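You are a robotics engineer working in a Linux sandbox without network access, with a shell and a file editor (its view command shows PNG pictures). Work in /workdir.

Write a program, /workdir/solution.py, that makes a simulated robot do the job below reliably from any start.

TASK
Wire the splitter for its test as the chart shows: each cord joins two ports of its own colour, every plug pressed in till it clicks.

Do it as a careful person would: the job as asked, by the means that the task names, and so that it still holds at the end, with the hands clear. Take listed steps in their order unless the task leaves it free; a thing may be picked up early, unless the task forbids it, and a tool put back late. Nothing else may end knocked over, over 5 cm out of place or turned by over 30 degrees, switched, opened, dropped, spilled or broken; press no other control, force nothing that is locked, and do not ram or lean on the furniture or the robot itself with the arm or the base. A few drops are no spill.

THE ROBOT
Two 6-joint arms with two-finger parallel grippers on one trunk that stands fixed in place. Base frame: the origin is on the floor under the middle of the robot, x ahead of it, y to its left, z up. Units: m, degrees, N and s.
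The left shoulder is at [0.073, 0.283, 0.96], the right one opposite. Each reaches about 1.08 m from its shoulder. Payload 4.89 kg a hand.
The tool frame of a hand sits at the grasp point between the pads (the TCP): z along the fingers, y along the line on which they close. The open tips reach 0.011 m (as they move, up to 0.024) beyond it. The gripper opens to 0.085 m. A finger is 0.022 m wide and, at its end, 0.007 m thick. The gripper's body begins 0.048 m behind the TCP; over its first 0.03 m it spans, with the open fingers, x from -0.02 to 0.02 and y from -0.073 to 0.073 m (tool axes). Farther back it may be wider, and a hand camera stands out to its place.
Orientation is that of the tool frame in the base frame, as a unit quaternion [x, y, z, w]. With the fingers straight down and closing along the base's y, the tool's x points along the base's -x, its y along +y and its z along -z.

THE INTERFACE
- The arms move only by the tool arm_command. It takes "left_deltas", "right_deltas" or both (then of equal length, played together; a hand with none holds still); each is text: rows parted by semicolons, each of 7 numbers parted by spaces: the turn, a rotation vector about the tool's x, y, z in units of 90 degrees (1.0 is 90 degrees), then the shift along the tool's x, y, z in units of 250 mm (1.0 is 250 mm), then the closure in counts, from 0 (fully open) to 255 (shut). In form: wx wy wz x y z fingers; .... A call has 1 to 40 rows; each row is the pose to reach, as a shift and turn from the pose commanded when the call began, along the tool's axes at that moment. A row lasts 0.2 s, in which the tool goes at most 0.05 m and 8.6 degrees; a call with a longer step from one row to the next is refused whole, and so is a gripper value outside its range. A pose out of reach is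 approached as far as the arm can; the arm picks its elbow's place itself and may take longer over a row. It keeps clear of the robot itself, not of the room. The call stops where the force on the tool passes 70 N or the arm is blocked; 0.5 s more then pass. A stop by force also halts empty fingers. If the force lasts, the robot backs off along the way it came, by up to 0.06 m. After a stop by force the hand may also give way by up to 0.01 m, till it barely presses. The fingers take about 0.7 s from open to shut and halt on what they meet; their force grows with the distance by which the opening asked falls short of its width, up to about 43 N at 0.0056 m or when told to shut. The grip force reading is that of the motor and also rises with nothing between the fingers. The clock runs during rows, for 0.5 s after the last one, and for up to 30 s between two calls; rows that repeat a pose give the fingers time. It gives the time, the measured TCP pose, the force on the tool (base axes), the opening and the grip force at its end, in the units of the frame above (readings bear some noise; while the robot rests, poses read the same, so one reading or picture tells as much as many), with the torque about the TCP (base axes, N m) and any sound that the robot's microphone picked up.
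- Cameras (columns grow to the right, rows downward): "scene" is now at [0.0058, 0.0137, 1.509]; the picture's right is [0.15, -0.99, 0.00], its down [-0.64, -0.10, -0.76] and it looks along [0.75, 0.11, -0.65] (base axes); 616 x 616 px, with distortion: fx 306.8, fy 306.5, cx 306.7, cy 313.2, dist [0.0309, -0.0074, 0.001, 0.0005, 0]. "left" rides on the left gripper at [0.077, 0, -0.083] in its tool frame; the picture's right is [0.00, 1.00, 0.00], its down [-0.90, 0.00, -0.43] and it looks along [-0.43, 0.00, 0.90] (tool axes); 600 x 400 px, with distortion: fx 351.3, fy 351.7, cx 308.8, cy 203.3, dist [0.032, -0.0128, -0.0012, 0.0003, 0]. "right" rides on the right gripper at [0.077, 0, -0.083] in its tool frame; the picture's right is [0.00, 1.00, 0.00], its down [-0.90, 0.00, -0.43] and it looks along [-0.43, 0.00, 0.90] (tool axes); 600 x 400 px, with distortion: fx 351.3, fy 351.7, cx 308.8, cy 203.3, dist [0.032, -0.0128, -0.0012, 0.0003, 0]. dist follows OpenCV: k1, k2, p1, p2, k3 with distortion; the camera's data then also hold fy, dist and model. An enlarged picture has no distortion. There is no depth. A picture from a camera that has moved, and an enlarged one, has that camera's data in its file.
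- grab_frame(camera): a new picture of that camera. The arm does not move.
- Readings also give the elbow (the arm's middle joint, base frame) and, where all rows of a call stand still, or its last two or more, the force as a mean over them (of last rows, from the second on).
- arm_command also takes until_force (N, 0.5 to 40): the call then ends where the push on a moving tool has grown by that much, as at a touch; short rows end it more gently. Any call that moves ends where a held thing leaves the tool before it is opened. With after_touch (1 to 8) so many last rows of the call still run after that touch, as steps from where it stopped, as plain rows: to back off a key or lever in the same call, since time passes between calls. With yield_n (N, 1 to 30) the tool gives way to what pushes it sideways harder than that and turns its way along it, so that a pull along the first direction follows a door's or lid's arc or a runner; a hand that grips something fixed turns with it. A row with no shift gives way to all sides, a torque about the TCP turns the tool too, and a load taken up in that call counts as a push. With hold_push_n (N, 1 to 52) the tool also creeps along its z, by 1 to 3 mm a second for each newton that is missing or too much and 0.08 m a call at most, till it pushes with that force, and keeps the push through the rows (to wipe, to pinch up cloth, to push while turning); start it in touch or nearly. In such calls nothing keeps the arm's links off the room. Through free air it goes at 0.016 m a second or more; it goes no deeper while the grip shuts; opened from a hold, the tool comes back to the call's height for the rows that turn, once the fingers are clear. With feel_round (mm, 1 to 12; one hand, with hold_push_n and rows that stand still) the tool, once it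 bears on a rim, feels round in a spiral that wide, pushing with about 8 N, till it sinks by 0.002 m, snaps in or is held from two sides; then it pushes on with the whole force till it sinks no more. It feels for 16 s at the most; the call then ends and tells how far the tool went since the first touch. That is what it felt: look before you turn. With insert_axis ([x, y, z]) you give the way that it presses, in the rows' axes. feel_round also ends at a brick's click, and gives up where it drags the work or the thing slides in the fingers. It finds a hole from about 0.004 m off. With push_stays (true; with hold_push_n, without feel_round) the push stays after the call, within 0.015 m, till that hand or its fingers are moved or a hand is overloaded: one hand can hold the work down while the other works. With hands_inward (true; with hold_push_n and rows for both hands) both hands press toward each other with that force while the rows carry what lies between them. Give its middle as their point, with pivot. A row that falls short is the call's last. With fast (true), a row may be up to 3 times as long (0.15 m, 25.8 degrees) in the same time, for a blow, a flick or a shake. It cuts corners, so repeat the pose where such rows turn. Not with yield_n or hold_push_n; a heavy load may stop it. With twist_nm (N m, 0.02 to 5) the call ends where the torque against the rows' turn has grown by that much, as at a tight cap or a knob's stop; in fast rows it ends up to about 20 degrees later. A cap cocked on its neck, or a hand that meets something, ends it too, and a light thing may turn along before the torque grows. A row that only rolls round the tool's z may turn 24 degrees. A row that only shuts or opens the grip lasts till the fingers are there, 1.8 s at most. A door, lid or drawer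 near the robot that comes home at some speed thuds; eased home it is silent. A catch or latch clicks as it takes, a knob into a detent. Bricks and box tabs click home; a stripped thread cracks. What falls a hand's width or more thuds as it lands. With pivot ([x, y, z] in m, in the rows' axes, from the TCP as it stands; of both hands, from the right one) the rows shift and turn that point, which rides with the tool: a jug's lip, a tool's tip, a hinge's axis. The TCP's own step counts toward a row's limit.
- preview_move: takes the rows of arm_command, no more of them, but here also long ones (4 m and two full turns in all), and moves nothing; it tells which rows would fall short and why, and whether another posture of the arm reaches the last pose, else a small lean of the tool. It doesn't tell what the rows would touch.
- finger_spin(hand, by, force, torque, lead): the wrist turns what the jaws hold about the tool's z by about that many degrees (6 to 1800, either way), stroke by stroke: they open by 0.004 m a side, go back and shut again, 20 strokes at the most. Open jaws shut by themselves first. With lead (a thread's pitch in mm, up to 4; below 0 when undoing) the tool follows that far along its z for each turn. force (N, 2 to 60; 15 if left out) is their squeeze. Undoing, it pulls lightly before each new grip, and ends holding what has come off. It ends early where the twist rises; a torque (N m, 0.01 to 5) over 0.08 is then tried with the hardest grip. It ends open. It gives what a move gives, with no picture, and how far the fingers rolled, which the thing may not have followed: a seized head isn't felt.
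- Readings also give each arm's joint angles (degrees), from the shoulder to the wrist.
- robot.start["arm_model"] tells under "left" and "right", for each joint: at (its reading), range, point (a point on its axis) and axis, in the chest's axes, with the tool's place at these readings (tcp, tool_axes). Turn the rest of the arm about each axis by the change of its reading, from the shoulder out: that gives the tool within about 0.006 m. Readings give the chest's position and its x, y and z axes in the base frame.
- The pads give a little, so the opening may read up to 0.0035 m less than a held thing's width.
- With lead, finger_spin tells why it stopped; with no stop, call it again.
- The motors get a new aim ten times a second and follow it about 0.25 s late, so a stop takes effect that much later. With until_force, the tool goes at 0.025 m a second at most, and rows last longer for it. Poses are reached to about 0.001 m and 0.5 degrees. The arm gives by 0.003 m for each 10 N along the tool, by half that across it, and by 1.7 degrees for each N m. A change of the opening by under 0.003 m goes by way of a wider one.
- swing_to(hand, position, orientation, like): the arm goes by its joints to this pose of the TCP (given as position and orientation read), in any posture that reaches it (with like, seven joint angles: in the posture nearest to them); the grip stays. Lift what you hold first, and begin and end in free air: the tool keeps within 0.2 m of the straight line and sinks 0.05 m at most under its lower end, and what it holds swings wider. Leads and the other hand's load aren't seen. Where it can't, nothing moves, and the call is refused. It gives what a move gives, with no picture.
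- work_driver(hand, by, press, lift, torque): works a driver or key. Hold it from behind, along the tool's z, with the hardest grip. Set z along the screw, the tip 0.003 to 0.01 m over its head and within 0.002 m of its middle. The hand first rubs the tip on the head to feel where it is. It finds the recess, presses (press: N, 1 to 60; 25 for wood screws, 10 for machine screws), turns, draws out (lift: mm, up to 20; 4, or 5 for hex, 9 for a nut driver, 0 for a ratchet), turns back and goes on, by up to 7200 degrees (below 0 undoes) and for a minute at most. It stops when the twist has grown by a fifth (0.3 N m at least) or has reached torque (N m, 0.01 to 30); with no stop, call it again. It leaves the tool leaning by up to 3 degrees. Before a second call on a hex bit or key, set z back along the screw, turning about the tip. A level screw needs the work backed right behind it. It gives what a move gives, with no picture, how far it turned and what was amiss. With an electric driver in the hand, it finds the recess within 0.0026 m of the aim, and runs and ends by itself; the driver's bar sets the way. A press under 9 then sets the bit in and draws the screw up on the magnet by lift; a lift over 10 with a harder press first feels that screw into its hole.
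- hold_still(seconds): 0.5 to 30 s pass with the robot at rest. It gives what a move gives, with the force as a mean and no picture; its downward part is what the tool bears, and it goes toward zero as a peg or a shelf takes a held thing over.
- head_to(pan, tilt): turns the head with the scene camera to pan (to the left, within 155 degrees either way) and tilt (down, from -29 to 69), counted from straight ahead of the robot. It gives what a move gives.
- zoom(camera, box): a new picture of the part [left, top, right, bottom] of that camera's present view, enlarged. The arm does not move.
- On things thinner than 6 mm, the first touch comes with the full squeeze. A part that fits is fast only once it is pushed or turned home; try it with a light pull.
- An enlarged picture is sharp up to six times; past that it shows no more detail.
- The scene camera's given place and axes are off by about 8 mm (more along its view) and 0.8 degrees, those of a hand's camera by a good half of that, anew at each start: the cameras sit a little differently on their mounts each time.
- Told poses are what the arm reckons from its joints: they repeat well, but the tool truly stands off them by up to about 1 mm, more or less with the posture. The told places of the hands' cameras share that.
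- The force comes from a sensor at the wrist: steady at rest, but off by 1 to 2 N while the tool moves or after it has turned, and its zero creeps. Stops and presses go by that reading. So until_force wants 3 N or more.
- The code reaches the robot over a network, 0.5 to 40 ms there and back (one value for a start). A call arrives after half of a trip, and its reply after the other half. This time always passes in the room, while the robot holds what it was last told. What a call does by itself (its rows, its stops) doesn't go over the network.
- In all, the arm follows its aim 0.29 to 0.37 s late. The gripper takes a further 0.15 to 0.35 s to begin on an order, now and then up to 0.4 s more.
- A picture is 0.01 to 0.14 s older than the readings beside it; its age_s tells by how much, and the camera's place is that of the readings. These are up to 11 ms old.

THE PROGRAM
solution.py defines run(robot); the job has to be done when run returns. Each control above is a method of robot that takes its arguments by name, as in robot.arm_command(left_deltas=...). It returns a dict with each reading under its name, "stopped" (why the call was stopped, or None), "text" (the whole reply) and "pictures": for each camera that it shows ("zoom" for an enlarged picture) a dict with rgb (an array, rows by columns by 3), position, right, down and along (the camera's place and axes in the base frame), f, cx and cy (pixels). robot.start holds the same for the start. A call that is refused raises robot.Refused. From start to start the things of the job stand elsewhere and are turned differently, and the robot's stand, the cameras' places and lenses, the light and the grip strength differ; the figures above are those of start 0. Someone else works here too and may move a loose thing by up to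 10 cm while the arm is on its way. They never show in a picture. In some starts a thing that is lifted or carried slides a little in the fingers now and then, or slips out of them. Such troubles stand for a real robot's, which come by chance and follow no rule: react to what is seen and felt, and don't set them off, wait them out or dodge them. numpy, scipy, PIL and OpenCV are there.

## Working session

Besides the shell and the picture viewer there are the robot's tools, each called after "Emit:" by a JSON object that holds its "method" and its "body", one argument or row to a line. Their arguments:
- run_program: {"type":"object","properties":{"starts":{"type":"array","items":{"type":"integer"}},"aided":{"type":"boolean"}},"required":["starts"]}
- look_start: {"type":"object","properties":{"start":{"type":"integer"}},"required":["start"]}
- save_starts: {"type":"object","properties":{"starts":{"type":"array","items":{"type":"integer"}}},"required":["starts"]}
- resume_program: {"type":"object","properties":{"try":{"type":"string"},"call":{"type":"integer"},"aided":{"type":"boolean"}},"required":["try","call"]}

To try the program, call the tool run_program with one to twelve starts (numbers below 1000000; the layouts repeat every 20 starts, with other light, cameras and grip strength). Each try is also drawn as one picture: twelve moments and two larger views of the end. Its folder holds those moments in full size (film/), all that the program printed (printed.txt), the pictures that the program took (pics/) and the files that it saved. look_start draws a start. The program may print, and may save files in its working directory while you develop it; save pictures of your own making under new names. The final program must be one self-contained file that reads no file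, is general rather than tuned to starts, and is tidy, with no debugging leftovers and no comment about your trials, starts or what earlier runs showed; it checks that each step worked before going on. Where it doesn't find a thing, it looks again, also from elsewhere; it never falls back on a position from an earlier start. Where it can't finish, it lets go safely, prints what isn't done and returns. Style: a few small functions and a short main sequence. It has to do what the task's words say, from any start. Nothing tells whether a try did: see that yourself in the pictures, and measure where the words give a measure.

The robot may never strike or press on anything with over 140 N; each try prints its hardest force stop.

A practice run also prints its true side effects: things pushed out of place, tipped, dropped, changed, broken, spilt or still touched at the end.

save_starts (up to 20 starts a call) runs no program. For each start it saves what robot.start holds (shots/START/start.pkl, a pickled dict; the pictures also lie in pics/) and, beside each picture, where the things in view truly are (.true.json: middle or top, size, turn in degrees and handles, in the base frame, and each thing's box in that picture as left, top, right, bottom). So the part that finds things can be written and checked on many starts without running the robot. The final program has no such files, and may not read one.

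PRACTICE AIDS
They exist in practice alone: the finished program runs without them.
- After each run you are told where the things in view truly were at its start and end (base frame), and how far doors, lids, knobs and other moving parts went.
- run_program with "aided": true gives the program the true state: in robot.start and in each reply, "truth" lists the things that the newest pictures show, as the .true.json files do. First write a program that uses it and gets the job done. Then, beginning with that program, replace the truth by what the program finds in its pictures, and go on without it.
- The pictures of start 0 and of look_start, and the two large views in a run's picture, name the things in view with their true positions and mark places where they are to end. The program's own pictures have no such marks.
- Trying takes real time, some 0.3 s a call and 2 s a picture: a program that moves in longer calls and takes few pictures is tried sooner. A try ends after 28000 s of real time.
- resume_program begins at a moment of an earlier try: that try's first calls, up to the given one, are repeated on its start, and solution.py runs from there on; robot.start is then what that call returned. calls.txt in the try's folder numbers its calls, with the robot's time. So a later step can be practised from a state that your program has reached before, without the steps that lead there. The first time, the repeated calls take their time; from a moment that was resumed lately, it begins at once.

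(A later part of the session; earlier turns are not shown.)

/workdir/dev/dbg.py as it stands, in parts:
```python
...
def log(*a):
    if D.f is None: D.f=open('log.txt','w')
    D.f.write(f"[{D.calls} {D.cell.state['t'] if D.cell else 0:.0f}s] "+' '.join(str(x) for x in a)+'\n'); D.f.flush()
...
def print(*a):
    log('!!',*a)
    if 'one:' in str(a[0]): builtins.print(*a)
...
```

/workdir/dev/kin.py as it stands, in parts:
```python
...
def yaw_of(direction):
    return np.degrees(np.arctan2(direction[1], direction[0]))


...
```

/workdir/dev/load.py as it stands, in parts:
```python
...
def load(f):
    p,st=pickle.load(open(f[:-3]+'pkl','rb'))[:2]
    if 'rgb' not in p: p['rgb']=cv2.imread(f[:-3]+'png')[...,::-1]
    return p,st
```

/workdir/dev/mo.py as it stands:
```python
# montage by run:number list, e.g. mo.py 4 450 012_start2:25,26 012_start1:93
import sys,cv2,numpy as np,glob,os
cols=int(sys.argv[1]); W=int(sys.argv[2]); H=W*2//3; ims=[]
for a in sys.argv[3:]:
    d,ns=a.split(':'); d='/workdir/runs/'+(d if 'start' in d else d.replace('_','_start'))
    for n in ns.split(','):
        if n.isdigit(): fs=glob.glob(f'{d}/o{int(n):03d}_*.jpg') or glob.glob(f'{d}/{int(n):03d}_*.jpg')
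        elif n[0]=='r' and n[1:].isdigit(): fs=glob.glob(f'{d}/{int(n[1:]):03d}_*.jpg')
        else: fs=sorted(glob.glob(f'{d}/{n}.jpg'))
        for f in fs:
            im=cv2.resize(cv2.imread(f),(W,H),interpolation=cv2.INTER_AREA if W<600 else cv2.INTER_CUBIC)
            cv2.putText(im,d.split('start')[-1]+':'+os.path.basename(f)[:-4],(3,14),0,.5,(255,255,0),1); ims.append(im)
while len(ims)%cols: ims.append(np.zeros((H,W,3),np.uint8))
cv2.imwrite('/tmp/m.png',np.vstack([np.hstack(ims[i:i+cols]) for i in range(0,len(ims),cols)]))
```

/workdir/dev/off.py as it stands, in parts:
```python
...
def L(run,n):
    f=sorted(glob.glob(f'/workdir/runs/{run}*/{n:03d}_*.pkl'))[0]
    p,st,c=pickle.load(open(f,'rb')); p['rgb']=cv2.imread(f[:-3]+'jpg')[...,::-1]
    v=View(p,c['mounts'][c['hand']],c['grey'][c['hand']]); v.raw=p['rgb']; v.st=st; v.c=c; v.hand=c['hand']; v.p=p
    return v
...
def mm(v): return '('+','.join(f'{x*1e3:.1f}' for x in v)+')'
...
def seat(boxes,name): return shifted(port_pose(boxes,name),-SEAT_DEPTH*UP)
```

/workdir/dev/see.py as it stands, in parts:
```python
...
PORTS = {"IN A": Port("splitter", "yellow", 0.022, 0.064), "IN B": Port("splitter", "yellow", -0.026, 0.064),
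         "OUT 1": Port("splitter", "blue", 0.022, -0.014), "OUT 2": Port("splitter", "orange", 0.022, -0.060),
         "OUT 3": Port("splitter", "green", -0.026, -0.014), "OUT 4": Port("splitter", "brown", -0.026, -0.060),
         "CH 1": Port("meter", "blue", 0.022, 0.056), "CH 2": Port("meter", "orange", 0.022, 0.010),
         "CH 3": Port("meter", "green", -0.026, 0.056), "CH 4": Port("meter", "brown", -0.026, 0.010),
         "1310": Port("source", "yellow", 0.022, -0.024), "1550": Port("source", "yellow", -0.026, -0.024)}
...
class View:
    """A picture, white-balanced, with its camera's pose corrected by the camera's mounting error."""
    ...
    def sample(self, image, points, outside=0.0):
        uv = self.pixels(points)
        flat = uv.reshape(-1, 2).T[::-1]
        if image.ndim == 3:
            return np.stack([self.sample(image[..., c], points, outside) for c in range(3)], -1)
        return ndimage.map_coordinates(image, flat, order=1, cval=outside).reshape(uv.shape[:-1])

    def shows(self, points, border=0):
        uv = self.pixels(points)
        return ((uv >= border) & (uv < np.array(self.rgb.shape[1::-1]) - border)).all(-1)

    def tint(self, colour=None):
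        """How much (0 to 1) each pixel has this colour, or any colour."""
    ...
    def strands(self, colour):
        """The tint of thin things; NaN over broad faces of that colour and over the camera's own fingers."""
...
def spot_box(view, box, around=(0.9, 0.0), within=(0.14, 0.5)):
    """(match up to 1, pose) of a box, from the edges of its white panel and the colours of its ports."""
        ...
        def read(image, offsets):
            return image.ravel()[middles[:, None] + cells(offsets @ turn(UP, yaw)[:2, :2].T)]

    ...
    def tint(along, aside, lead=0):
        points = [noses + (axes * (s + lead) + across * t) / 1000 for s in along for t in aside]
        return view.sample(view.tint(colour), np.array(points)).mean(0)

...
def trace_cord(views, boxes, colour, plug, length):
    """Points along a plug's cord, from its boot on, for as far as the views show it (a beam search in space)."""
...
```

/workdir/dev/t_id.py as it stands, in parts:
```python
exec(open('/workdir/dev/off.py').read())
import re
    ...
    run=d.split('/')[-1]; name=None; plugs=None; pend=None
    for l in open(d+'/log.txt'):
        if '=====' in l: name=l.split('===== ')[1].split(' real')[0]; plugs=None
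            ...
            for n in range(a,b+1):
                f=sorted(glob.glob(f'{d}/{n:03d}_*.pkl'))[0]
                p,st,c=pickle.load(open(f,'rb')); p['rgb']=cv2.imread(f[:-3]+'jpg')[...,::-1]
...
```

View /tmp/m.png

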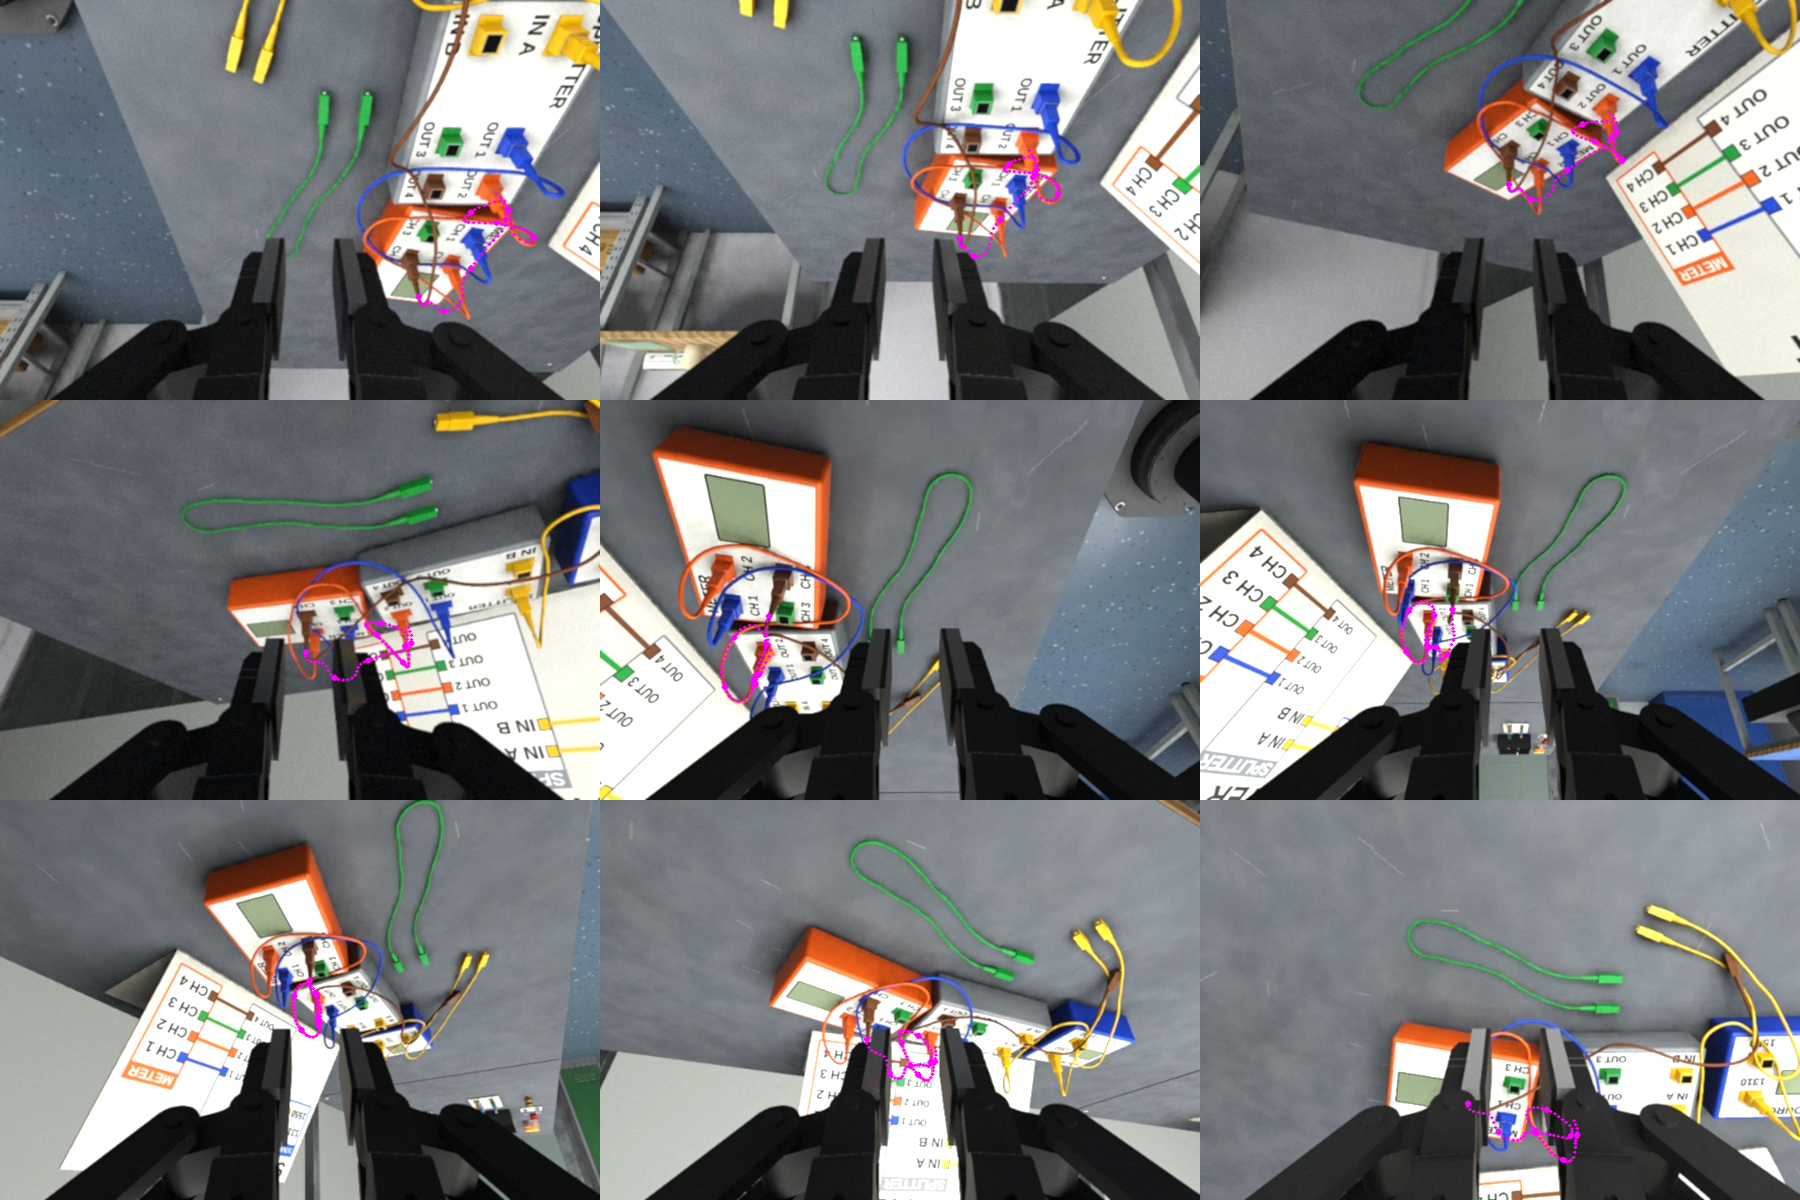

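```bash
cd /workdir
for d in runs/019_* runs/021_*; do awk -v d=$d '/=====/{n=$4" "$5} / ours/{o=$0} /\*reloc/{sub(/.*ours/,"",o); print d, n, o}' $d/log.txt; done | cut -c1-130
cat > /tmp/a.py <<'E'
exec(open('/workdir/dev/off.py').read())
def chroma(v): 
    b=cv2.GaussianBlur(v.rgb,(0,0),.7); return ndimage.maximum_filter(b[...,0]-b[...,2],3)
for d in sorted(glob.glob('/workdir/runs/019_*'))+['/workdir/runs/021_start26','/workdir/runs/021_start27','/workdir/runs/021_start31','/workdir/runs/021_start38']:
    name=None; out=[]
    for l in open(d+'/log.txt'):
        if '=====' in l: name=l.split('===== ')[1].split(' real')[0]
        if ' survey ' in l and name in('CH 2','CH 4','OUT 2'):
            a,b=map(int,l.split()[-2:]); V=[]
            for n in range(a,b+1):
                f=sorted(glob.glob(f'{d}/{n:03d}_*.pkl'))[0]
                p,st,c=pickle.load(open(f,'rb')); p['rgb']=cv2.imread(f[:-3]+'jpg')[...,::-1]
                V.append(View(p,c['mounts'][c['hand']],c['grey'][c['hand']]))
            nm=name.replace('OUT','CH')
            if nm not in c['seated']: continue
            col=PORTS[nm].colour; tr=trace_cord(V,c['boxes'],col,seat(c['boxes'],nm),.42)
            ch=np.array([np.where(v.shows(tr)&(v.sample(v.strands(col),tr)>.5),v.sample(chroma(v),tr),np.nan) for v in V])
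            out.append(f'{col[:2]}{len(tr)*5} '+str(np.nanpercentile(ch,[5,25,50,75,95]).round(2)))
    print(d[-11:],*out)
E
python3 /tmp/a.py 2>/dev/null
```

```text
runs/019_start0 IN A  ['(704.1,146.2,745.0)']
runs/019_start14 CH 3  ['(772.9,-183.7,745.0)', '(789.8,-200.3,745.0)']
runs/019_start15 1550 real  ['(726.4,188.3,745.0)', '(745.5,185.5,745.0)']
runs/019_start17 IN A  []
runs/019_start9 IN A  []
runs/019_start9 IN A  []
runs/021_start23 IN A  ['(779.0,-68.0,745.0)']
runs/021_start25 CH 2  ['(640.5,-107.0,745.0)', '(673.5,-123.5,745.0)']
runs/021_start26 OUT 2  ['(755.5,-126.5,745.0)']
runs/021_start27 OUT 1  ['(760.2,-149.9,745.0)']
runs/021_start27 OUT 2  ['(718.7,-199.5,745.0)']
runs/021_start30 CH 1  ['(776.9,-184.7,745.0)', '(811.4,-171.2,745.0)']
runs/021_start30 OUT 4  ['(764.5,111.5,745.0)']
runs/021_start30 OUT 4  ['(764.5,111.5,745.0)']
runs/021_start30 OUT 4  ['(836.6,-137.2,745.0)']
runs/021_start31 OUT 1  ['(713.9,-32.8,745.0)']
runs/021_start31 OUT 2  ['(725.4,-5.5,745.0)']
runs/021_start36 CH 3  ['(723.9,-73.0,745.0)', '(705.1,-77.5,745.0)']
runs/021_start38 OUT 2  ['(684.2,60.0,745.0)']
/019_start0 or425 [1.19 1.46 1.61 1.79 2.08] br425 [0.71 1.18 1.41 1.65 1.98]
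019_start14 or425 [0.71 0.95 1.1  1.24 1.39] br360 [0.4  0.59 0.89 1.14 1.48]
019_start15 or425 [0.75 1.15 1.5  1.79 2.22] br425 [0.46 0.74 1.25 1.54 1.97]
019_start17 or425 [0.83 1.11 1.34 1.51 1.75] br180 [0.46 0.57 0.73 1.07 1.8 ]
019_start19 or425 [0.73 1.02 1.33 1.52 1.74] br425 [0.51 0.96 1.2  1.39 1.63]
/019_start2 or425 [0.86 1.01 1.17 1.31 1.43] br345 [0.35 0.78 1.19 1.4  1.64]
/019_start4 or425 [0.58 0.76 0.96 1.1  1.22] br425 [0.36 0.69 0.92 1.06 1.23]
/019_start9 or425 [0.98 1.2  1.34 1.48 1.65] br360 [0.51 0.75 1.04 1.28 1.67]
021_start26 or425 [1.06 1.29 1.51 1.7  1.98]
021_start27 or425 [0.9  1.09 1.22 1.34 1.53]
021_start31 or425 [0.93 1.14 1.31 1.42 1.61]
021_start38 or425 [0.77 0.93 1.08 1.22 1.41]
```

```bash
cd /workdir; cat > dev/t_brown.py <<'E'
exec(open('/workdir/dev/off.py').read())
import re
from multiprocessing import Pool
def load(d,a,b):
    V=[]
    for n in range(a,b+1):
        f=sorted(glob.glob(f'{d}/{n:03d}_*.pkl'))[0]
        p,st,c=pickle.load(open(f,'rb')); p['rgb']=cv2.imread(f[:-3]+'jpg')[...,::-1]
        v=View(p,c['mounts'][c['hand']],c['grey'][c['hand']]); v.raw=p['rgb']; V.append(v)
    return V,c
cases=[]
for d in sorted(glob.glob('/workdir/runs/019_*'))+['/workdir/runs/021_start30']:
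    name=None; pend=[]; plug=None
    for l in open(d+'/log.txt'):
        if '=====' in l: name=l.split('===== ')[1].split(' real')[0]
        if ' plugs ' in l and name=='OUT 4' and plug is None:
            x,y,z,yaw=re.findall(r"\(([-\d.]+),([-\d.]+),([-\d.]+)\)(-?\d+)",l)[0]; plug=np.array([float(x),float(y),float(z)])/1e3
        if ' survey ' in l and name in('CH 4','OUT 4'): pend.append(tuple(map(int,l.split()[-2:])))
    cases+=[(d,*ab,plug) for ab in pend[:2]]
_str=View.strands
def make(k,w):
    def strands(self,colour):
        t=_str(self,colour)
        if colour!='brown' or not k: return t
        if 'b' not in self.tints:
            blur=cv2.GaussianBlur(self.rgb,(0,0),.7); ch=(blur[...,0]-blur[...,2])*(self.tint('orange')>.5)
            ref=np.percentile(ch,99.5)
            self.tints['b']=t*np.clip((k-ndimage.maximum_filter(ch,w)/max(ref,1.2))/.15+.5,0,1); self.ref=ref
        return self.tints['b']
    return strands
def one(case):
    d,a,b,plug=case; out=[]
    for k,w in [(0,0),(.5,3),(.6,3),(.6,5),(.7,5)]:
        View.strands=make(k,w); V,c=load(d,a,b)
        tr=trace_cord(V,c['boxes'],'brown',seat(c['boxes'],'CH 4'),.455)
        out.append(f'{len(tr)*5}/{norm(tr[-1]-plug)*1e3:.0f}')
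    return d[-11:],out,np.round([getattr(v,'ref',0) for v in V],1)
if __name__=='__main__':
    for r in Pool(4).map(one,cases): print(*r)
E
nproc; time python3 dev/t_brown.py
```

```text
2
/019_start0 ['460/286', '460/13', '460/12', '460/15', '460/12'] [2.1 1.9 2.3 1.9 1.8 2.  1.9 2.1 2.  1.8]
019_start14 ['360/236', '460/18', '460/16', '460/18', '460/18'] [1.5 1.3 1.3 1.4 1.5 1.5 1.6 1.4 1.4]
019_start15 ['460/317', '300/439', '460/306', '300/439', '300/420'] [1.8 1.6 1.9 1.7 1.4 2.3 2.2 2.  2.  1.8]
019_start17 ['180/205', '460/17', '460/18', '55/265', '460/19'] [1.5 1.4 1.5 1.6 1.8 1.6 1.8 1.8 1.6]
019_start19 ['460/265', '20/240', '460/17', '20/239', '20/239'] [1.4 1.4 1.6 1.4 1.9 1.7 1.7 1.7 1.5]
/019_start2 ['345/200', '15/284', '50/295', '15/284', '460/11'] [1.4 1.5 1.4 1.5 1.7 1.5 1.6 1.6 1.5]
/019_start4 ['460/310', '65/288', '70/284', '65/288', '75/279'] [1.2 1.2 1.1 1.1 1.3 1.2 1.2 1.3 1.2]
/019_start9 ['360/243', '190/235', '210/242', '60/334', '225/255'] [1.5 1.5 1.6 1.6 1.9 1.8 1.9 1.9 1.8]
021_start30 ['420/424', '5/323', '5/323', '5/323', '5/323'] [1.4 1.4 1.5 1.3 1.4 1.2 1.3 1.4 1.3]
021_start30 ['375/243', '5/323', '5/323', '5/323', '460/16'] [1.5 1.4 1.4 1.3 1.3 1.2 1.3 1.5 1.3]
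real	0m50.107s
user	1m35.848s
sys	0m1.141s
```

```bash
cd /workdir; python3 - <<'E'
p='dev/t_brown.py'; s=open(p).read()
s=s.replace("t*np.clip((k-ndimage.maximum_filter(ch,w)/max(ref,1.2))/.15+.5,0,1)","np.where(ndimage.maximum_filter(ch,w)/max(ref,1.2)>k,np.nan,t)")
s=s.replace("[(0,0),(.5,3),(.6,3),(.6,5),(.7,5)]","[(.5,3),(.5,5),(.55,3),(.6,3),(.6,5),(.6,7),(.7,5),(.7,7)]")
open(p,'w').write(s)
E
time python3 dev/t_brown.py | cut -c1-110
```

```text
/019_start0 ['460/7', '460/2', '460/11', '460/10', '460/5', '460/5', '460/15', '460/4'] [2.1 1.9 2.3 1.9 1.8 2
019_start14 ['460/17', '460/18', '370/273', '285/270', '285/269', '450/228', '290/269', '300/260'] [1.5 1.3 1.
019_start15 ['460/319', '295/438', '460/319', '300/439', '295/436', '305/443', '460/322', '460/319'] [1.8 1.6 
019_start17 ['460/9', '460/12', '460/13', '460/20', '170/211', '165/213', '460/13', '165/211'] [1.5 1.4 1.5 1.
019_start19 ['185/298', '170/296', '185/298', '190/300', '180/299', '165/297', '145/240', '190/295'] [1.4 1.4 
/019_start2 ['460/7', '260/309', '20/282', '50/295', '20/282', '270/309', '90/306', '275/309'] [1.4 1.5 1.4 1.
/019_start4 ['65/289', '85/281', '65/289', '80/274', '65/288', '85/282', '75/279', '100/290'] [1.2 1.2 1.1 1.1
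/019_start9 ['190/234', '60/334', '200/236', '445/320', '205/244', '460/301', '280/279', '280/279'] [1.5 1.5 1
021_start30 ['5/323', '5/323', '5/323', '5/323', '5/323', '5/323', '5/323', '5/323'] [1.4 1.4 1.5 1.3 1.4 1.2 
021_start30 ['5/323', '5/323', '5/323', '5/323', '5/323', '5/323', '5/323', '5/323'] [1.5 1.4 1.4 1.3 1.3 1.2 
real	1m15.929s
user	2m24.891s
sys	0m1.142s
```

```bash
cd /workdir; cat > dev/t_box.py <<'E'
exec(open('/workdir/dev/off.py').read())
run,box,a,b=sys.argv[1],sys.argv[2],int(sys.argv[3]),int(sys.argv[4])
ref=L(run,a).c['boxes'][box]; out=[]
for n in range(a,b):
    f=glob.glob(f'/workdir/runs/{run}/{n:03d}_*_f_*.pkl')
    if not f: continue
    v=L(run,n)
    if not v.shows(ref[:3,3]): continue
    m,p=spot_box(v,box,ref[:2,3],(.05,.05)); d=inv(ref)@p
    if m>.5: out.append(f'{n}@{v.st["t"]:.0f}s {m:.2f} {mm(d[:2,3])} {yaw_of(d[:3,0]):.0f}')
print(' | '.join(out))
E
awk '/===== CH 1/,/===== OUT 1/' runs/021_start30/log.txt | grep -E "=====|plugs|survey|laid|\*|landed|cmd|picked|plan" | cut -c1-150; python3 dev/t_box.py 021_start30 meter 48 85
awk '/===== CH 2/,/===== OUT 2/' runs/021_start25/log.txt | grep -E "=====|plugs|survey|laid|\*|landed|cmd|picked|plan" | cut -c1-150; python3 dev/t_box.py 021_start25 meter 70 120
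```

```text
[139 235s] ===== CH 1 real 300
[142 238s]  plugs 51 ['(775.4,-184.7,745.0)-54', '(811.4,-171.2,745.0)-54']
[147 245s]  *high
[148 251s] ===== CH 1 real 313
[151 253s]  plugs 55 ['(776.9,-184.7,745.0)-54', '(811.4,-171.2,745.0)-54']
[159 268s] ===== CH 1 real 326
[162 270s]  plugs 60 ['(776.9,-184.7,745.0)-54', '(811.4,-171.2,745.0)-54']
[162 270s]  *reloc
[183 298s]  survey 061 069
[186 309s]  *w8.3
[192 319s]  laid (710.5,-100.2) ('CH 1', 0)
[192 319s] ===== CH 1 real 372
[198 324s]  plugs 74 ['(711.5,-98.7,745.0)-42', '(775.7,-183.0,745.0)-48']
[209 346s]  picked l 0 0.0083 (0.0,0.0,21.2) z[-1.    0.   -0.09]
[209 346s]  plan giver (715.8,-126.2,914.9) z[-0.27 -0.66 -0.7 ] plug (710.0,-140.0,900.0) z[ 0.84 -0.48  0.26] x [ 0.51  0.52 -0.68]
[222 371s]  landed (680.0,-290.0)
[228 381s]  *box meter 0.98 (-15.6,11.5) -12.8
[233 388s]    cmd ['right_deltas'] stopped in row 3 (right hand): it sank and bears again, or is held from two sides; the commanded pose is now the me
[236 394s]    cmd ['right_deltas'] stopped in row 12 (right hand): the force on the tool changed by as much as was asked; the commanded pose now lies 
[240 402s] ===== OUT 1 real 486
61@276s 0.86 (-1.0,1.0) -0 | 62@278s 0.77 (0.1,2.0) 0 | 63@280s 0.62 (-3.9,2.1) -0 | 65@288s 0.79 (-0.0,0.0) -0 | 66@290s 0.76 (-1.1,-4.0) -1 | 74@324s 0.68 (-0.0,0.0) -0 | 83@381s 0.98 (-15.6,11.5) -13
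[230 390s] ===== CH 2 real 493
[233 392s]  plugs 76 ['(640.5,-107.0,745.0)-120', '(673.5,-123.5,745.0)-120']
[240 406s]  *high
[241 413s] ===== CH 2 real 513
[244 416s]  plugs 81 ['(642.0,-105.5,745.0)-120', '(673.5,-123.5,745.0)-120']
[252 436s] ===== CH 2 real 531
[255 438s]  plugs 86 ['(640.5,-107.0,745.0)-120', '(673.5,-123.5,745.0)-120']
[255 438s]  *reloc
[278 470s]  survey 087 096
[280 480s]    cmd ['right_deltas'] stopped in row 12 (right hand): the force on the tool changed by as much as was asked; the commanded pose now lies 
[281 486s]  *w8.4
[287 496s]  laid (739.4,-49.5) ('CH 2', 0)
[287 496s] ===== CH 2 real 592
[290 500s]  plugs 99 ['(736.1,-55.7,745.0)-126', '(678.8,-125.3,745.0)-108']
[298 520s] ===== CH 2 real 611
[301 524s]  plugs 104 ['(736.1,-55.7,745.0)-126', '(678.8,-125.3,745.0)-108']
[312 547s]  picked l 0 0.0084 (-0.5,0.0,20.9) z[-0.99  0.   -0.11]
[312 547s]  plan giver (715.6,-126.2,914.7) z[-0.29 -0.65 -0.71] plug (710.0,-140.0,900.0) z[ 0.84 -0.48  0.26] x [ 0.51  0.52 -0.68]
[325 573s]  landed (740.0,-120.0)
[331 583s]  *box meter 0.95 (-18.0,15.0) -17.3
[334 587s]  *nomouth
[336 590s]    cmd ['right_deltas'] stopped in row 3 (right hand): it sank and bears again, or is held from two sides; the commanded pose is now the me
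[339 596s]    cmd ['right_deltas'] stopped in row 12 (right hand): the force on the tool changed by as much as was asked; the commanded pose now lies 
[343 604s] ===== OUT 2 real 726
72@369s 0.61 (-18.0,15.0) -17 | 87@446s 0.54 (-18.5,13.5) -18 | 88@448s 0.51 (-19.0,13.0) -18 | 89@450s 0.87 (-19.0,14.0) -18 | 92@460s 0.58 (-18.0,17.0) -17 | 93@462s 0.52 (-18.0,16.0) -18 | 94@464s 0.67 (-17.0,17.0) -17 | 113@583s 0.95 (-18.0,15.0) -17
```

```bash
cd /workdir; awk '/===== CH 1/,/===== CH 2/' runs/021_start25/log.txt | grep -E "=====|plugs|survey|laid|\*|landed|picked|plan|box|mouth" | cut -c1-150; python3 dev/t_box.py 021_start25 meter 16 74; ls runs/021_start30/0{7[4-9],8[0-4]}_*.jpg | xargs -n1 basename | tr '\n' ' '; python3 dev/mo.py 3 520 021_30:74,r75,80,r81,r82,83
```

```text
[135 224s] ===== CH 1 real 302
[138 227s]  plugs 49 ['(772.6,-97.0,745.0)-96', '(808.6,-101.5,745.0)-96']
[149 248s]  picked l 0 0.0084 (-0.8,0.0,19.7) z[-1.    0.   -0.01]
[149 248s]  plan giver (716.9,-127.2,913.3) z[-0.38 -0.62 -0.69] plug (710.0,-140.0,900.0) z[ 0.68 -0.68  0.26] x [ 0.63  0.37 -0.68]
[162 273s]  landed (740.0,-120.0)
[168 282s]   box meter 1.00 (1.0,-0.0) -0.0
[171 287s]   mouth 059_CH1_aim_r (-0.3,0.2,0.0)
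[180 303s] ===== OUT 1 real 390
[183 306s]  plugs 62 ['(758.1,-125.2,745.0)-66']
[194 323s]  *rear l
[194 323s]  plan giver (744.1,-38.2,907.6) z[-0.36 -0.63 -0.68] plug (710.0,-45.0,900.0) z[ 0.93 -0.25 -0.26] x [-0.36 -0.64 -0.68]
[203 340s]  plan giver (713.9,-58.2,913.0) z[-0.19  0.7  -0.69] plug (710.0,-45.0,900.0) z[0.84 0.48 0.26] x [ 0.51 -0.52 -0.68]
[218 369s]   box splitter 0.88 (2.1,1.9) -0.6
[221 373s]   mouth 073_OUT1_aim_l (1.6,2.6,0.0)
[230 390s] ===== CH 2 real 493
31@136s 0.86 (0.0,0.0) -1 | 32@138s 0.82 (1.0,-2.0) -0 | 33@140s 0.60 (0.0,1.0) 0 | 58@282s 1.00 (1.0,-0.0) -0 | 72@369s 0.61 (-18.0,15.0) -17
074_CH1_f_r.jpg 075_CH1_study_plug_l.jpg 076_CH1_study_plug_l.jpg 077_CH1_study_plug_l.jpg 078_CH1_measure_hold_l.jpg 079_CH1_measure_hold_r.jpg 080_head.jpg 081_CH1_measure_hold_l.jpg 082_CH1_measure_hold_r.jpg 083_CH1_f_r.jpg 084_CH1_aim_r.jpg 
```

View /tmp/m.png

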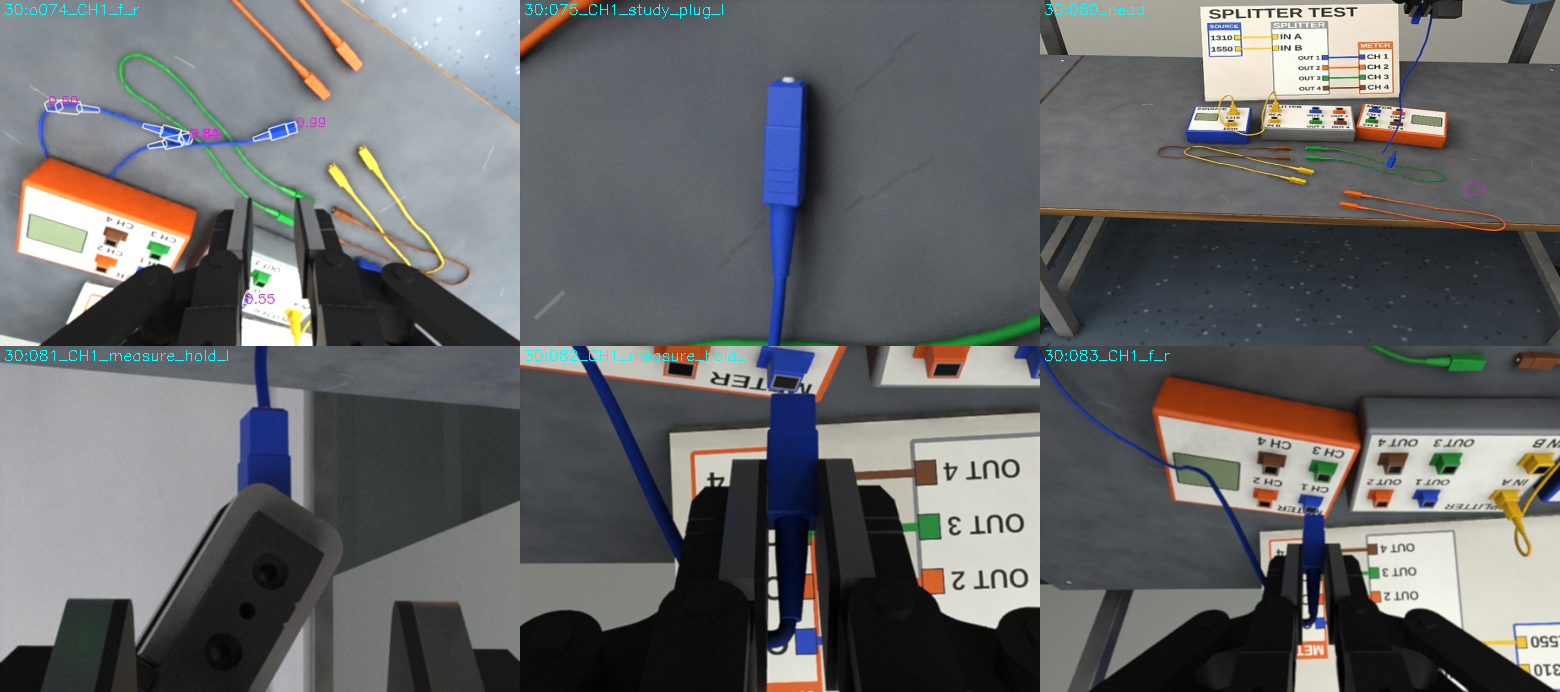

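```bash
cd /workdir; python3 dev/mo.py 3 520 021_25:58,r60,r61,r62,72,r75; awk '/===== OUT 2/,/===== CH 4/' runs/021_start32/log.txt | grep -E "=====|hold |laid|\*|box|mouth|!!|cmd" | cut -c1-150 | head -32;  awk '/===== CH 4/,/===== OUT 4/' runs/021_start27/log.txt | grep -E "=====|hold|laid|\*|box|mouth|!!|cmd" | cut -c1-170 | head -20
```

```text
[287 498s] ===== OUT 2 real 641
[301 523s]  *rear l
[305 528s]  hold left 0.0099 tool in plug (-21.9,0.3,27.2) z[1.   0.02 0.06] (17.7,39.6)
[314 544s]  hold right 0.0085 tool in plug (0.7,-19.1,-1.0) z[ 0.    1.   -0.01] (-12.2,9.8)
[323 560s]  hold left 0.0099 tool in plug (-7.2,-0.1,41.2) z[ 0.49  0.01 -0.87] (14.9,25.8)
[325 565s]   box splitter 0.67 (2.0,1.0) 0.1
[328 569s]   mouth 104_OUT2_aim_l (0.1,0.0,0.0)
[335 596s]  hold left 0.0099 tool in plug (-7.5,0.3,41.3) z[ 0.5   0.01 -0.87] (15.1,26.0)
[337 600s]   box splitter 0.67 (2.0,0.0) 0.1
[340 604s]   mouth 108_OUT2_aim_l (0.3,0.0,0.0)
[342 607s]    cmd ['left_deltas'] stopped in row 3 (left hand): it sank and bears again, or is held from two sides; the commanded pose is now the meas
[347 632s]  hold left 0.0099 tool in plug (-8.7,-0.2,39.7) z[ 0.58  0.02 -0.82] (13.8,26.4)
[349 636s]   box splitter 0.66 (1.0,1.0) 0.1
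[352 640s]  *nomouth
[355 662s] !! OUT 2: the orange plug didn't get into OUT 2
[362 672s]  laid (664.8,7.7) ('OUT 2',)
[366 679s] ===== OUT 2 real 955
[384 713s]  hold right 0.0085 tool in plug (0.9,-15.5,-1.1) z[-0.01  1.    0.03] (-11.3,10.7)
[393 730s]  hold left 0.0099 tool in plug (-7.0,0.6,41.5) z[ 0.49 -0.01 -0.87] (15.2,26.0)
[395 735s]  *box splitter 0.59 (-7.5,2.0) 0.0
[398 739s]   mouth 126_OUT2_aim_l (-0.6,1.3,0.0)
[405 766s]  hold left 0.0099 tool in plug (-8.6,0.2,39.1) z[ 0.58  0.   -0.81] (13.2,26.1)
[407 771s]   box splitter 0.71 (1.0,1.0) 0.0
[410 775s]  *nomouth
[417 803s]  hold left 0.0099 tool in plug (-9.0,0.0,38.5) z[ 0.61  0.01 -0.79] (12.7,26.1)
[419 807s]  *box splitter 0.57 (-7.0,1.0) 0.0
[422 812s]   mouth 134_OUT2_aim_l (0.7,1.0,0.0)
[424 814s]    cmd ['left_deltas'] stopped in row 3 (left hand): it sank and bears again, or is held from two sides; the commanded pose is now the meas
[427 823s]    cmd ['left_deltas'] stopped in row 12 (left hand): the force on the tool changed by as much as was asked; the commanded pose now lies on
[431 831s] ===== CH 4 real 1228
[417 717s] ===== CH 4 real 899
[427 730s]  *high
[435 747s]   fit 145_CH4_measure_hold_r 0.73 (-0.3,0.0,0.3) [ 1. -2.  0.] (710.8,-70.6,900.7) z[ 0.82 -0.5   0.28] 
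[435 747s]  hold left 0.0084 tool in plug (0.4,22.1,-1.4) z[-0.01 -1.    0.01] (-12.1,9.9)
[448 771s]   fit 148_CH4_measure_hold_r 0.54 (0.5,-0.8,-4.5) [-0. 23.  0.] (814.1,-222.5,896.2) z[0.38 0.04 0.92] 
[448 771s]  hold right 0.01 tool in plug (-25.1,0.6,38.9) z[ 0.8  0.  -0.6] (15.7,33.2)
[450 775s]   box meter 0.93 (0.0,0.0) -0.3
[453 779s]  *nomouth
[460 809s]   fit 152_CH4_measure_hold_r 0.29 (9.0,0.1,7.2) [ 1. -5. -0.] (823.3,-218.5,907.0) z[-0.08 -0.02  1.  ] 
[460 809s] !! CH 4: the brown plug isn't seen in the right hand
[468 826s]  laid (660.6,79.0) ('CH 4',)
[469 831s] ===== CH 4 real 1085
[490 863s]   fit 162_CH4_measure_hold_r 0.79 (-0.6,0.3,0.3) [ 1. -1.  0.] (710.2,-140.1,900.3) z[ 0.66 -0.7   0.26] 
[490 863s]  hold left 0.0084 tool in plug (0.7,20.9,-1.2) z[-0.01 -1.    0.01] (-11.9,10.1)
[503 888s]   fit 165_CH4_measure_hold_r 0.45 (1.7,-0.3,1.0) [-0. -1.  1.] (814.3,-219.8,899.3) z[-0.02 -0.    1.  ] 
[503 888s]  hold right 0.01 tool in plug (-8.4,0.1,39.3) z[ 0.48 -0.   -0.88] (12.9,23.6)
[505 892s]   box meter 0.93 (-1.0,0.6) -0.3
[508 896s]   mouth 167_CH4_aim_r (-0.1,-0.3,0.0)
[510 898s]    cmd ['right_deltas'] stopped in row 3 (right hand): it sank and bears again, or is held from two sides; the commanded pose is now the measured one HEARD sna
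[513 905s]    cmd ['right_deltas'] stopped in row 10 (right hand): the force on the tool changed by as much as was asked; the commanded pose now lies on the row's li   
```

View /tmp/m.png

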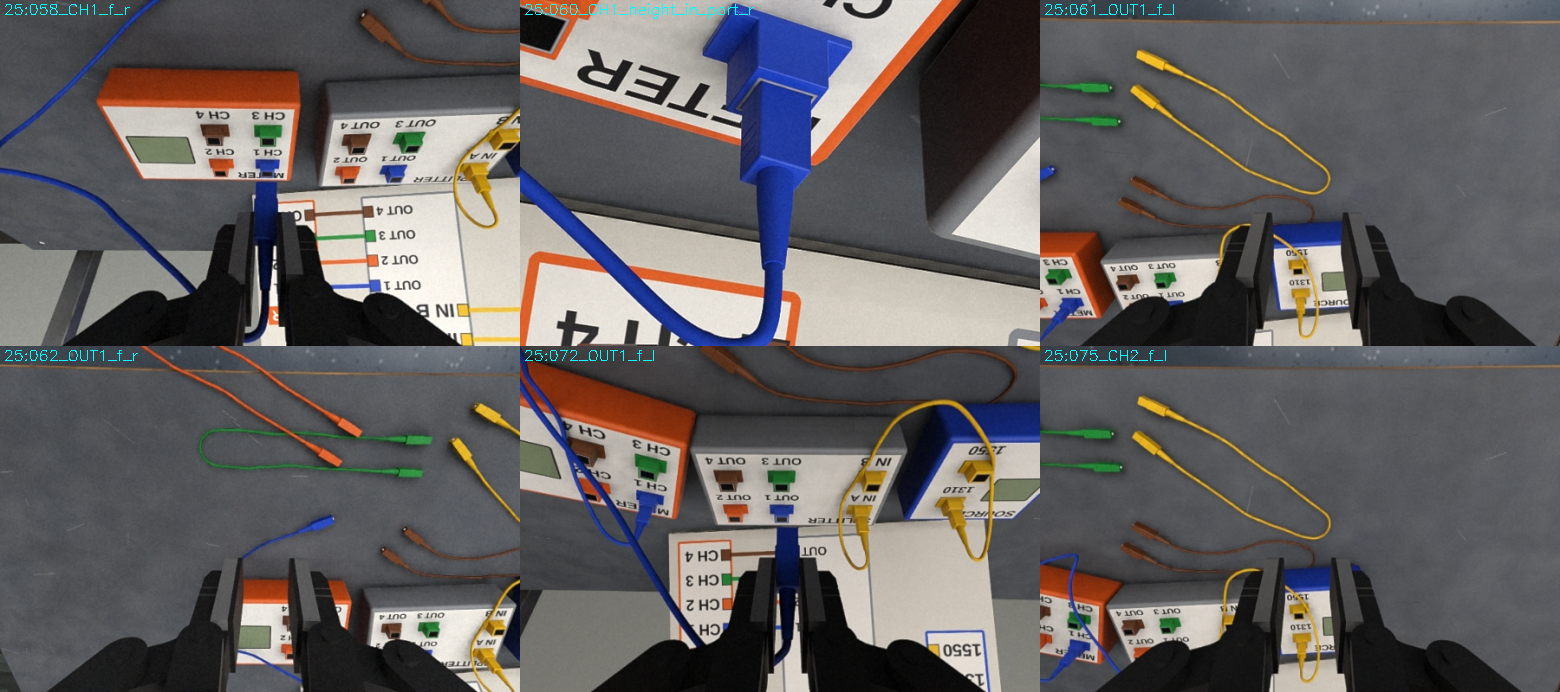

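```bash
cd /workdir; python3 dev/mo.py 3 520 021_32:103,104,108,112,126,134 021_27:148,150,152
```

```text
(no output)
```

View /tmp/m.png

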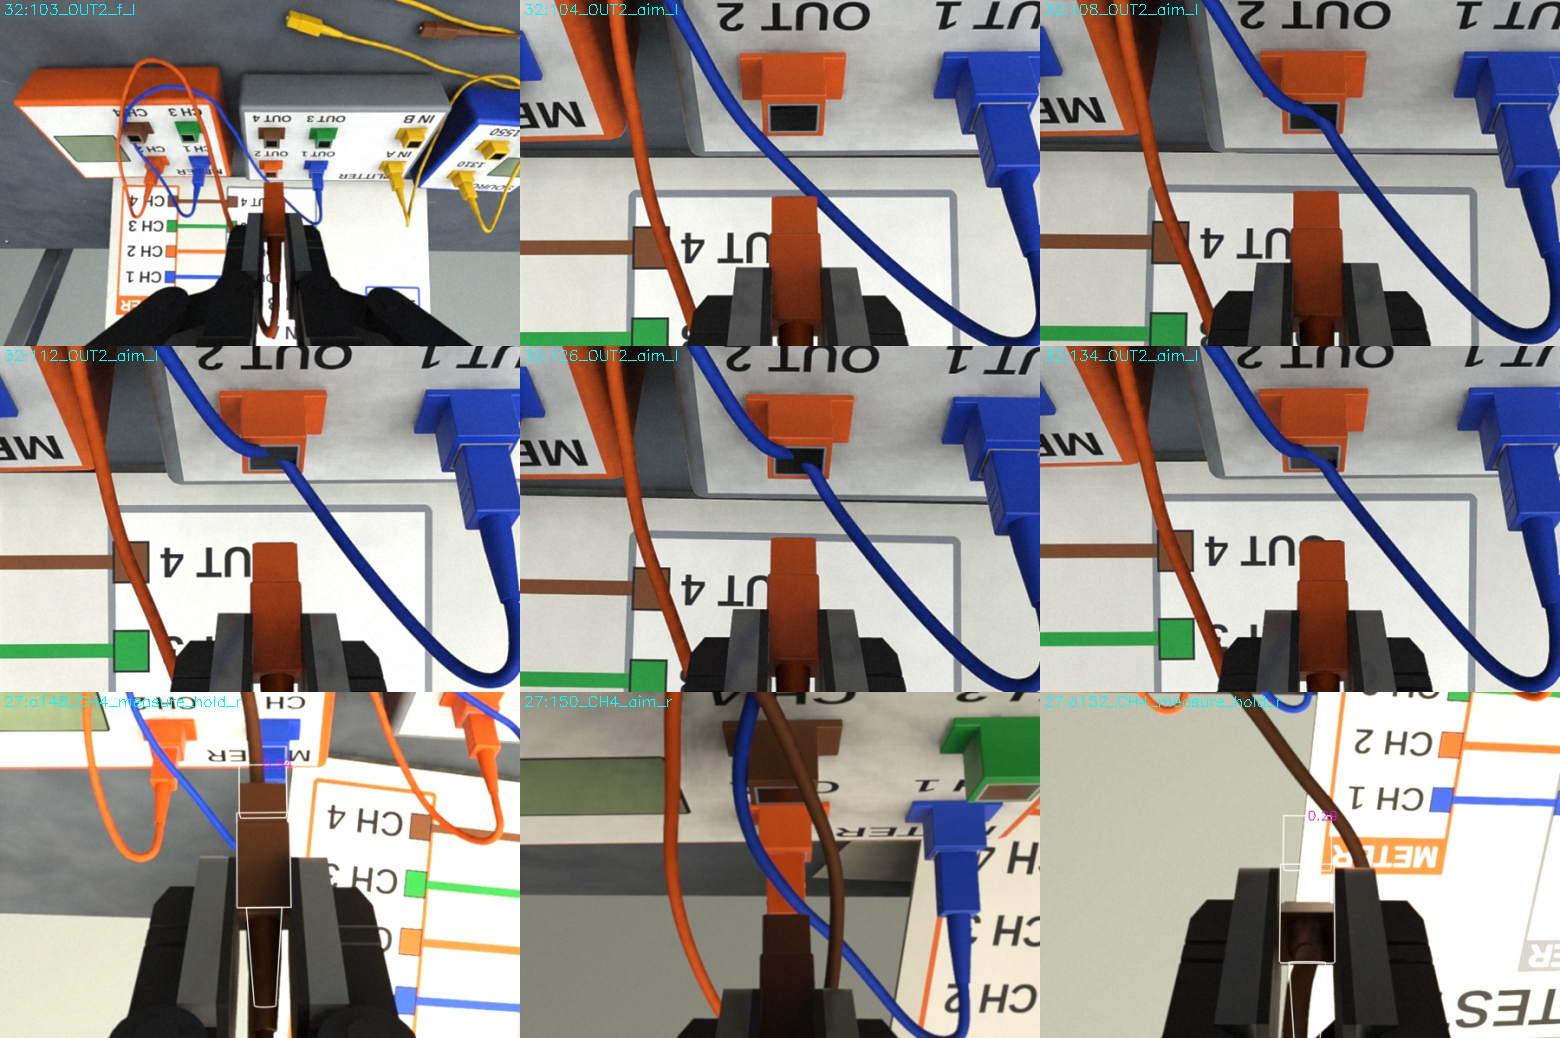

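```bash
cd /workdir
python3 - <<'E'
import glob,re
tot=0
for d in sorted(glob.glob('/workdir/runs/019*')+glob.glob('/workdir/runs/021*')):
    if d.endswith('30'): continue
    name=None; seq={}; hold=None
    for l in open(d+'/log.txt'):
        if '=====' in l: name=l.split('===== ')[1].split(' real')[0]
        if ' hold ' in l: hold=l
        if '  mouth ' in l or 'nomouth' in l:
            z=float(re.search(r'z\[\s*([-\d.]+)',hold).group(1)); import math
            seq.setdefault(name,[]).append(('n' if 'nomouth' in l else 'm')+f'{math.degrees(math.asin(z)):.0f}')
        if 'HEARD snap' in l: seq[name].append('+')
    tot+=len(seq)
    print(d[-11:],{k:''.join(v) for k,v in seq.items() if len(v)>2 or not 24<int(v[0][1:])<38})
print(tot)
E
grep -h " press \| \*p" runs/021*/log.txt | sed 's/.*press (\([^,]*\),\([^,]*\),\([^)]*\)).*/\3/' | sort -n | uniq -c | tr '\n' ';' | tr -s ' '
```

```text
/019_start0 {}
019_start14 {'CH 4': 'm38+'}
019_start15 {'IN B': 'm41+'}
019_start17 {'OUT 4': 'm38+'}
019_start19 {}
/019_start2 {}
/019_start4 {}
/019_start9 {'1550': 'm44m42+'}
021_start21 {'OUT 4': 'm40+'}
021_start23 {}
021_start25 {}
021_start26 {}
021_start27 {'CH 4': 'n53m29+'}
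021_start28 {'OUT 2': 'm29n40+'}
021_start31 {}
021_start32 {'OUT 2': 'm29m30n35m29n35m38+'}
021_start33 {}
021_start36 {}
021_start38 {'IN A': 'm42+'}
228
 1 -1.2; 1 -0.5; 1 -0.3; 5 -0.2; 55 -0.1; 76 0.0;
```

```bash
cd /workdir; python3 - <<'E'
import glob,re
n=0
for d in sorted(glob.glob('/workdir/runs/019*')+glob.glob('/workdir/runs/021*')):
    if d.endswith('30'): continue
    L=open(d+'/log.txt').read().split('\n')
    for i,l in enumerate(L):
        if 'measure_hold' in l:
            insp=any('box ' in x for x in L[i+1:i+3])
            m=re.search(r'fit (\d+)_\S+ ([\d.]+) \(([^)]*)\) \[([^\]]*)\]',l)
            t=[float(x) for x in m[3].split(',')]; r=[float(x) for x in m[4].split()]
            n+=insp
            if insp and (max(map(abs,r))>3 or max(map(abs,t))>2.0 or float(m[2])<.42): print(d[-10:],m[1],m[2],t,r,L[i+1].split('z[')[1][:5])
print(n)
E
```

```text
19_start14 127 0.51 [1.5, 0.3, -1.4] [-1.0, 8.0, 0.0]  0.62
19_start15 067 0.58 [2.1, -0.4, -1.0] [-0.0, -1.0, 1.0]  0.49
19_start15 131 0.70 [2.5, 0.0, -1.2] [1.0, -1.0, 0.0]  0.47
19_start15 166 0.41 [0.2, 0.2, -0.6] [1.0, 0.0, -1.0]  0.5 
19_start17 172 0.48 [1.5, 0.0, 0.3] [-0.0, 7.0, -0.0]  0.61
19_start17 199 0.54 [2.2, 0.4, -0.1] [-0.0, -2.0, 0.0]  0.48
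019_start2 102 0.64 [1.1, 0.7, -2.7] [1.0, 0.0, 0.0]  0.51
019_start2 123 0.72 [0.5, -0.3, -2.4] [1.0, 1.0, 1.0]  0.51
019_start2 136 0.41 [0.0, -0.8, 0.4] [-0.0, 1.0, -1.0]  0.6 
019_start2 170 0.51 [0.7, 0.2, -1.6] [1.0, 4.0, -1.0]  0.56
019_start2 209 0.70 [0.4, 0.0, -2.1] [0.0, -1.0, 0.0]  0.49
019_start9 236 0.61 [-0.9, 0.7, -0.4] [0.0, 14.0, -0.0]  0.69
21_start21 131 0.65 [0.1, 0.3, -0.1] [-1.0, 10.0, -1.0]  0.64
21_start23 023 0.63 [3.7, 0.3, -1.7] [-1.0, 3.0, -0.0]  0.55
21_start27 063 0.49 [2.1, -0.4, 1.1] [-1.0, -1.0, 1.0]  0.49
21_start27 105 0.55 [2.3, -1.0, 0.3] [-1.0, -0.0, 0.0]  0.5 
21_start27 148 0.54 [0.5, -0.8, -4.5] [-0.0, 23.0, 0.0]  0.8 
21_start27 177 0.40 [-1.6, 0.4, -0.1] [-1.0, 2.0, 0.0]  0.52
21_start27 190 0.48 [2.2, -0.3, 1.1] [-1.0, -1.0, 1.0]  0.49
21_start27 217 0.67 [-3.0, 0.0, -2.3] [0.0, 4.0, -0.0]  0.56
21_start28 108 0.70 [-4.2, -0.9, 1.1] [-0.0, 10.0, 0.0]  0.64
21_start32 110 0.67 [-2.6, -0.0, 1.0] [-1.0, 5.0, -0.0]  0.58
21_start32 128 0.67 [-2.8, 0.0, 1.7] [-1.0, 6.0, -0.0]  0.58
21_start32 145 0.40 [0.0, -0.5, -0.2] [-0.0, -2.0, -0.0]  0.46
21_start33 111 0.37 [2.0, -0.5, 0.6] [-0.0, -3.0, 0.0]  0.45
21_start33 125 0.43 [2.4, -0.1, 0.9] [-0.0, -3.0, 1.0]  0.45
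21_start33 178 0.56 [2.4, 0.1, -1.1] [0.0, -0.0, 0.0]  0.49
236
```

```bash
cd /workdir; python3 dev/mo.py 4 420 019_14:126,127 019_17:171,172 019_9:235,236 021_21:130,131 021_27:147,148 021_23:22,23 021_27:216,217 021_33:110,111
```

```text
(no output)
```

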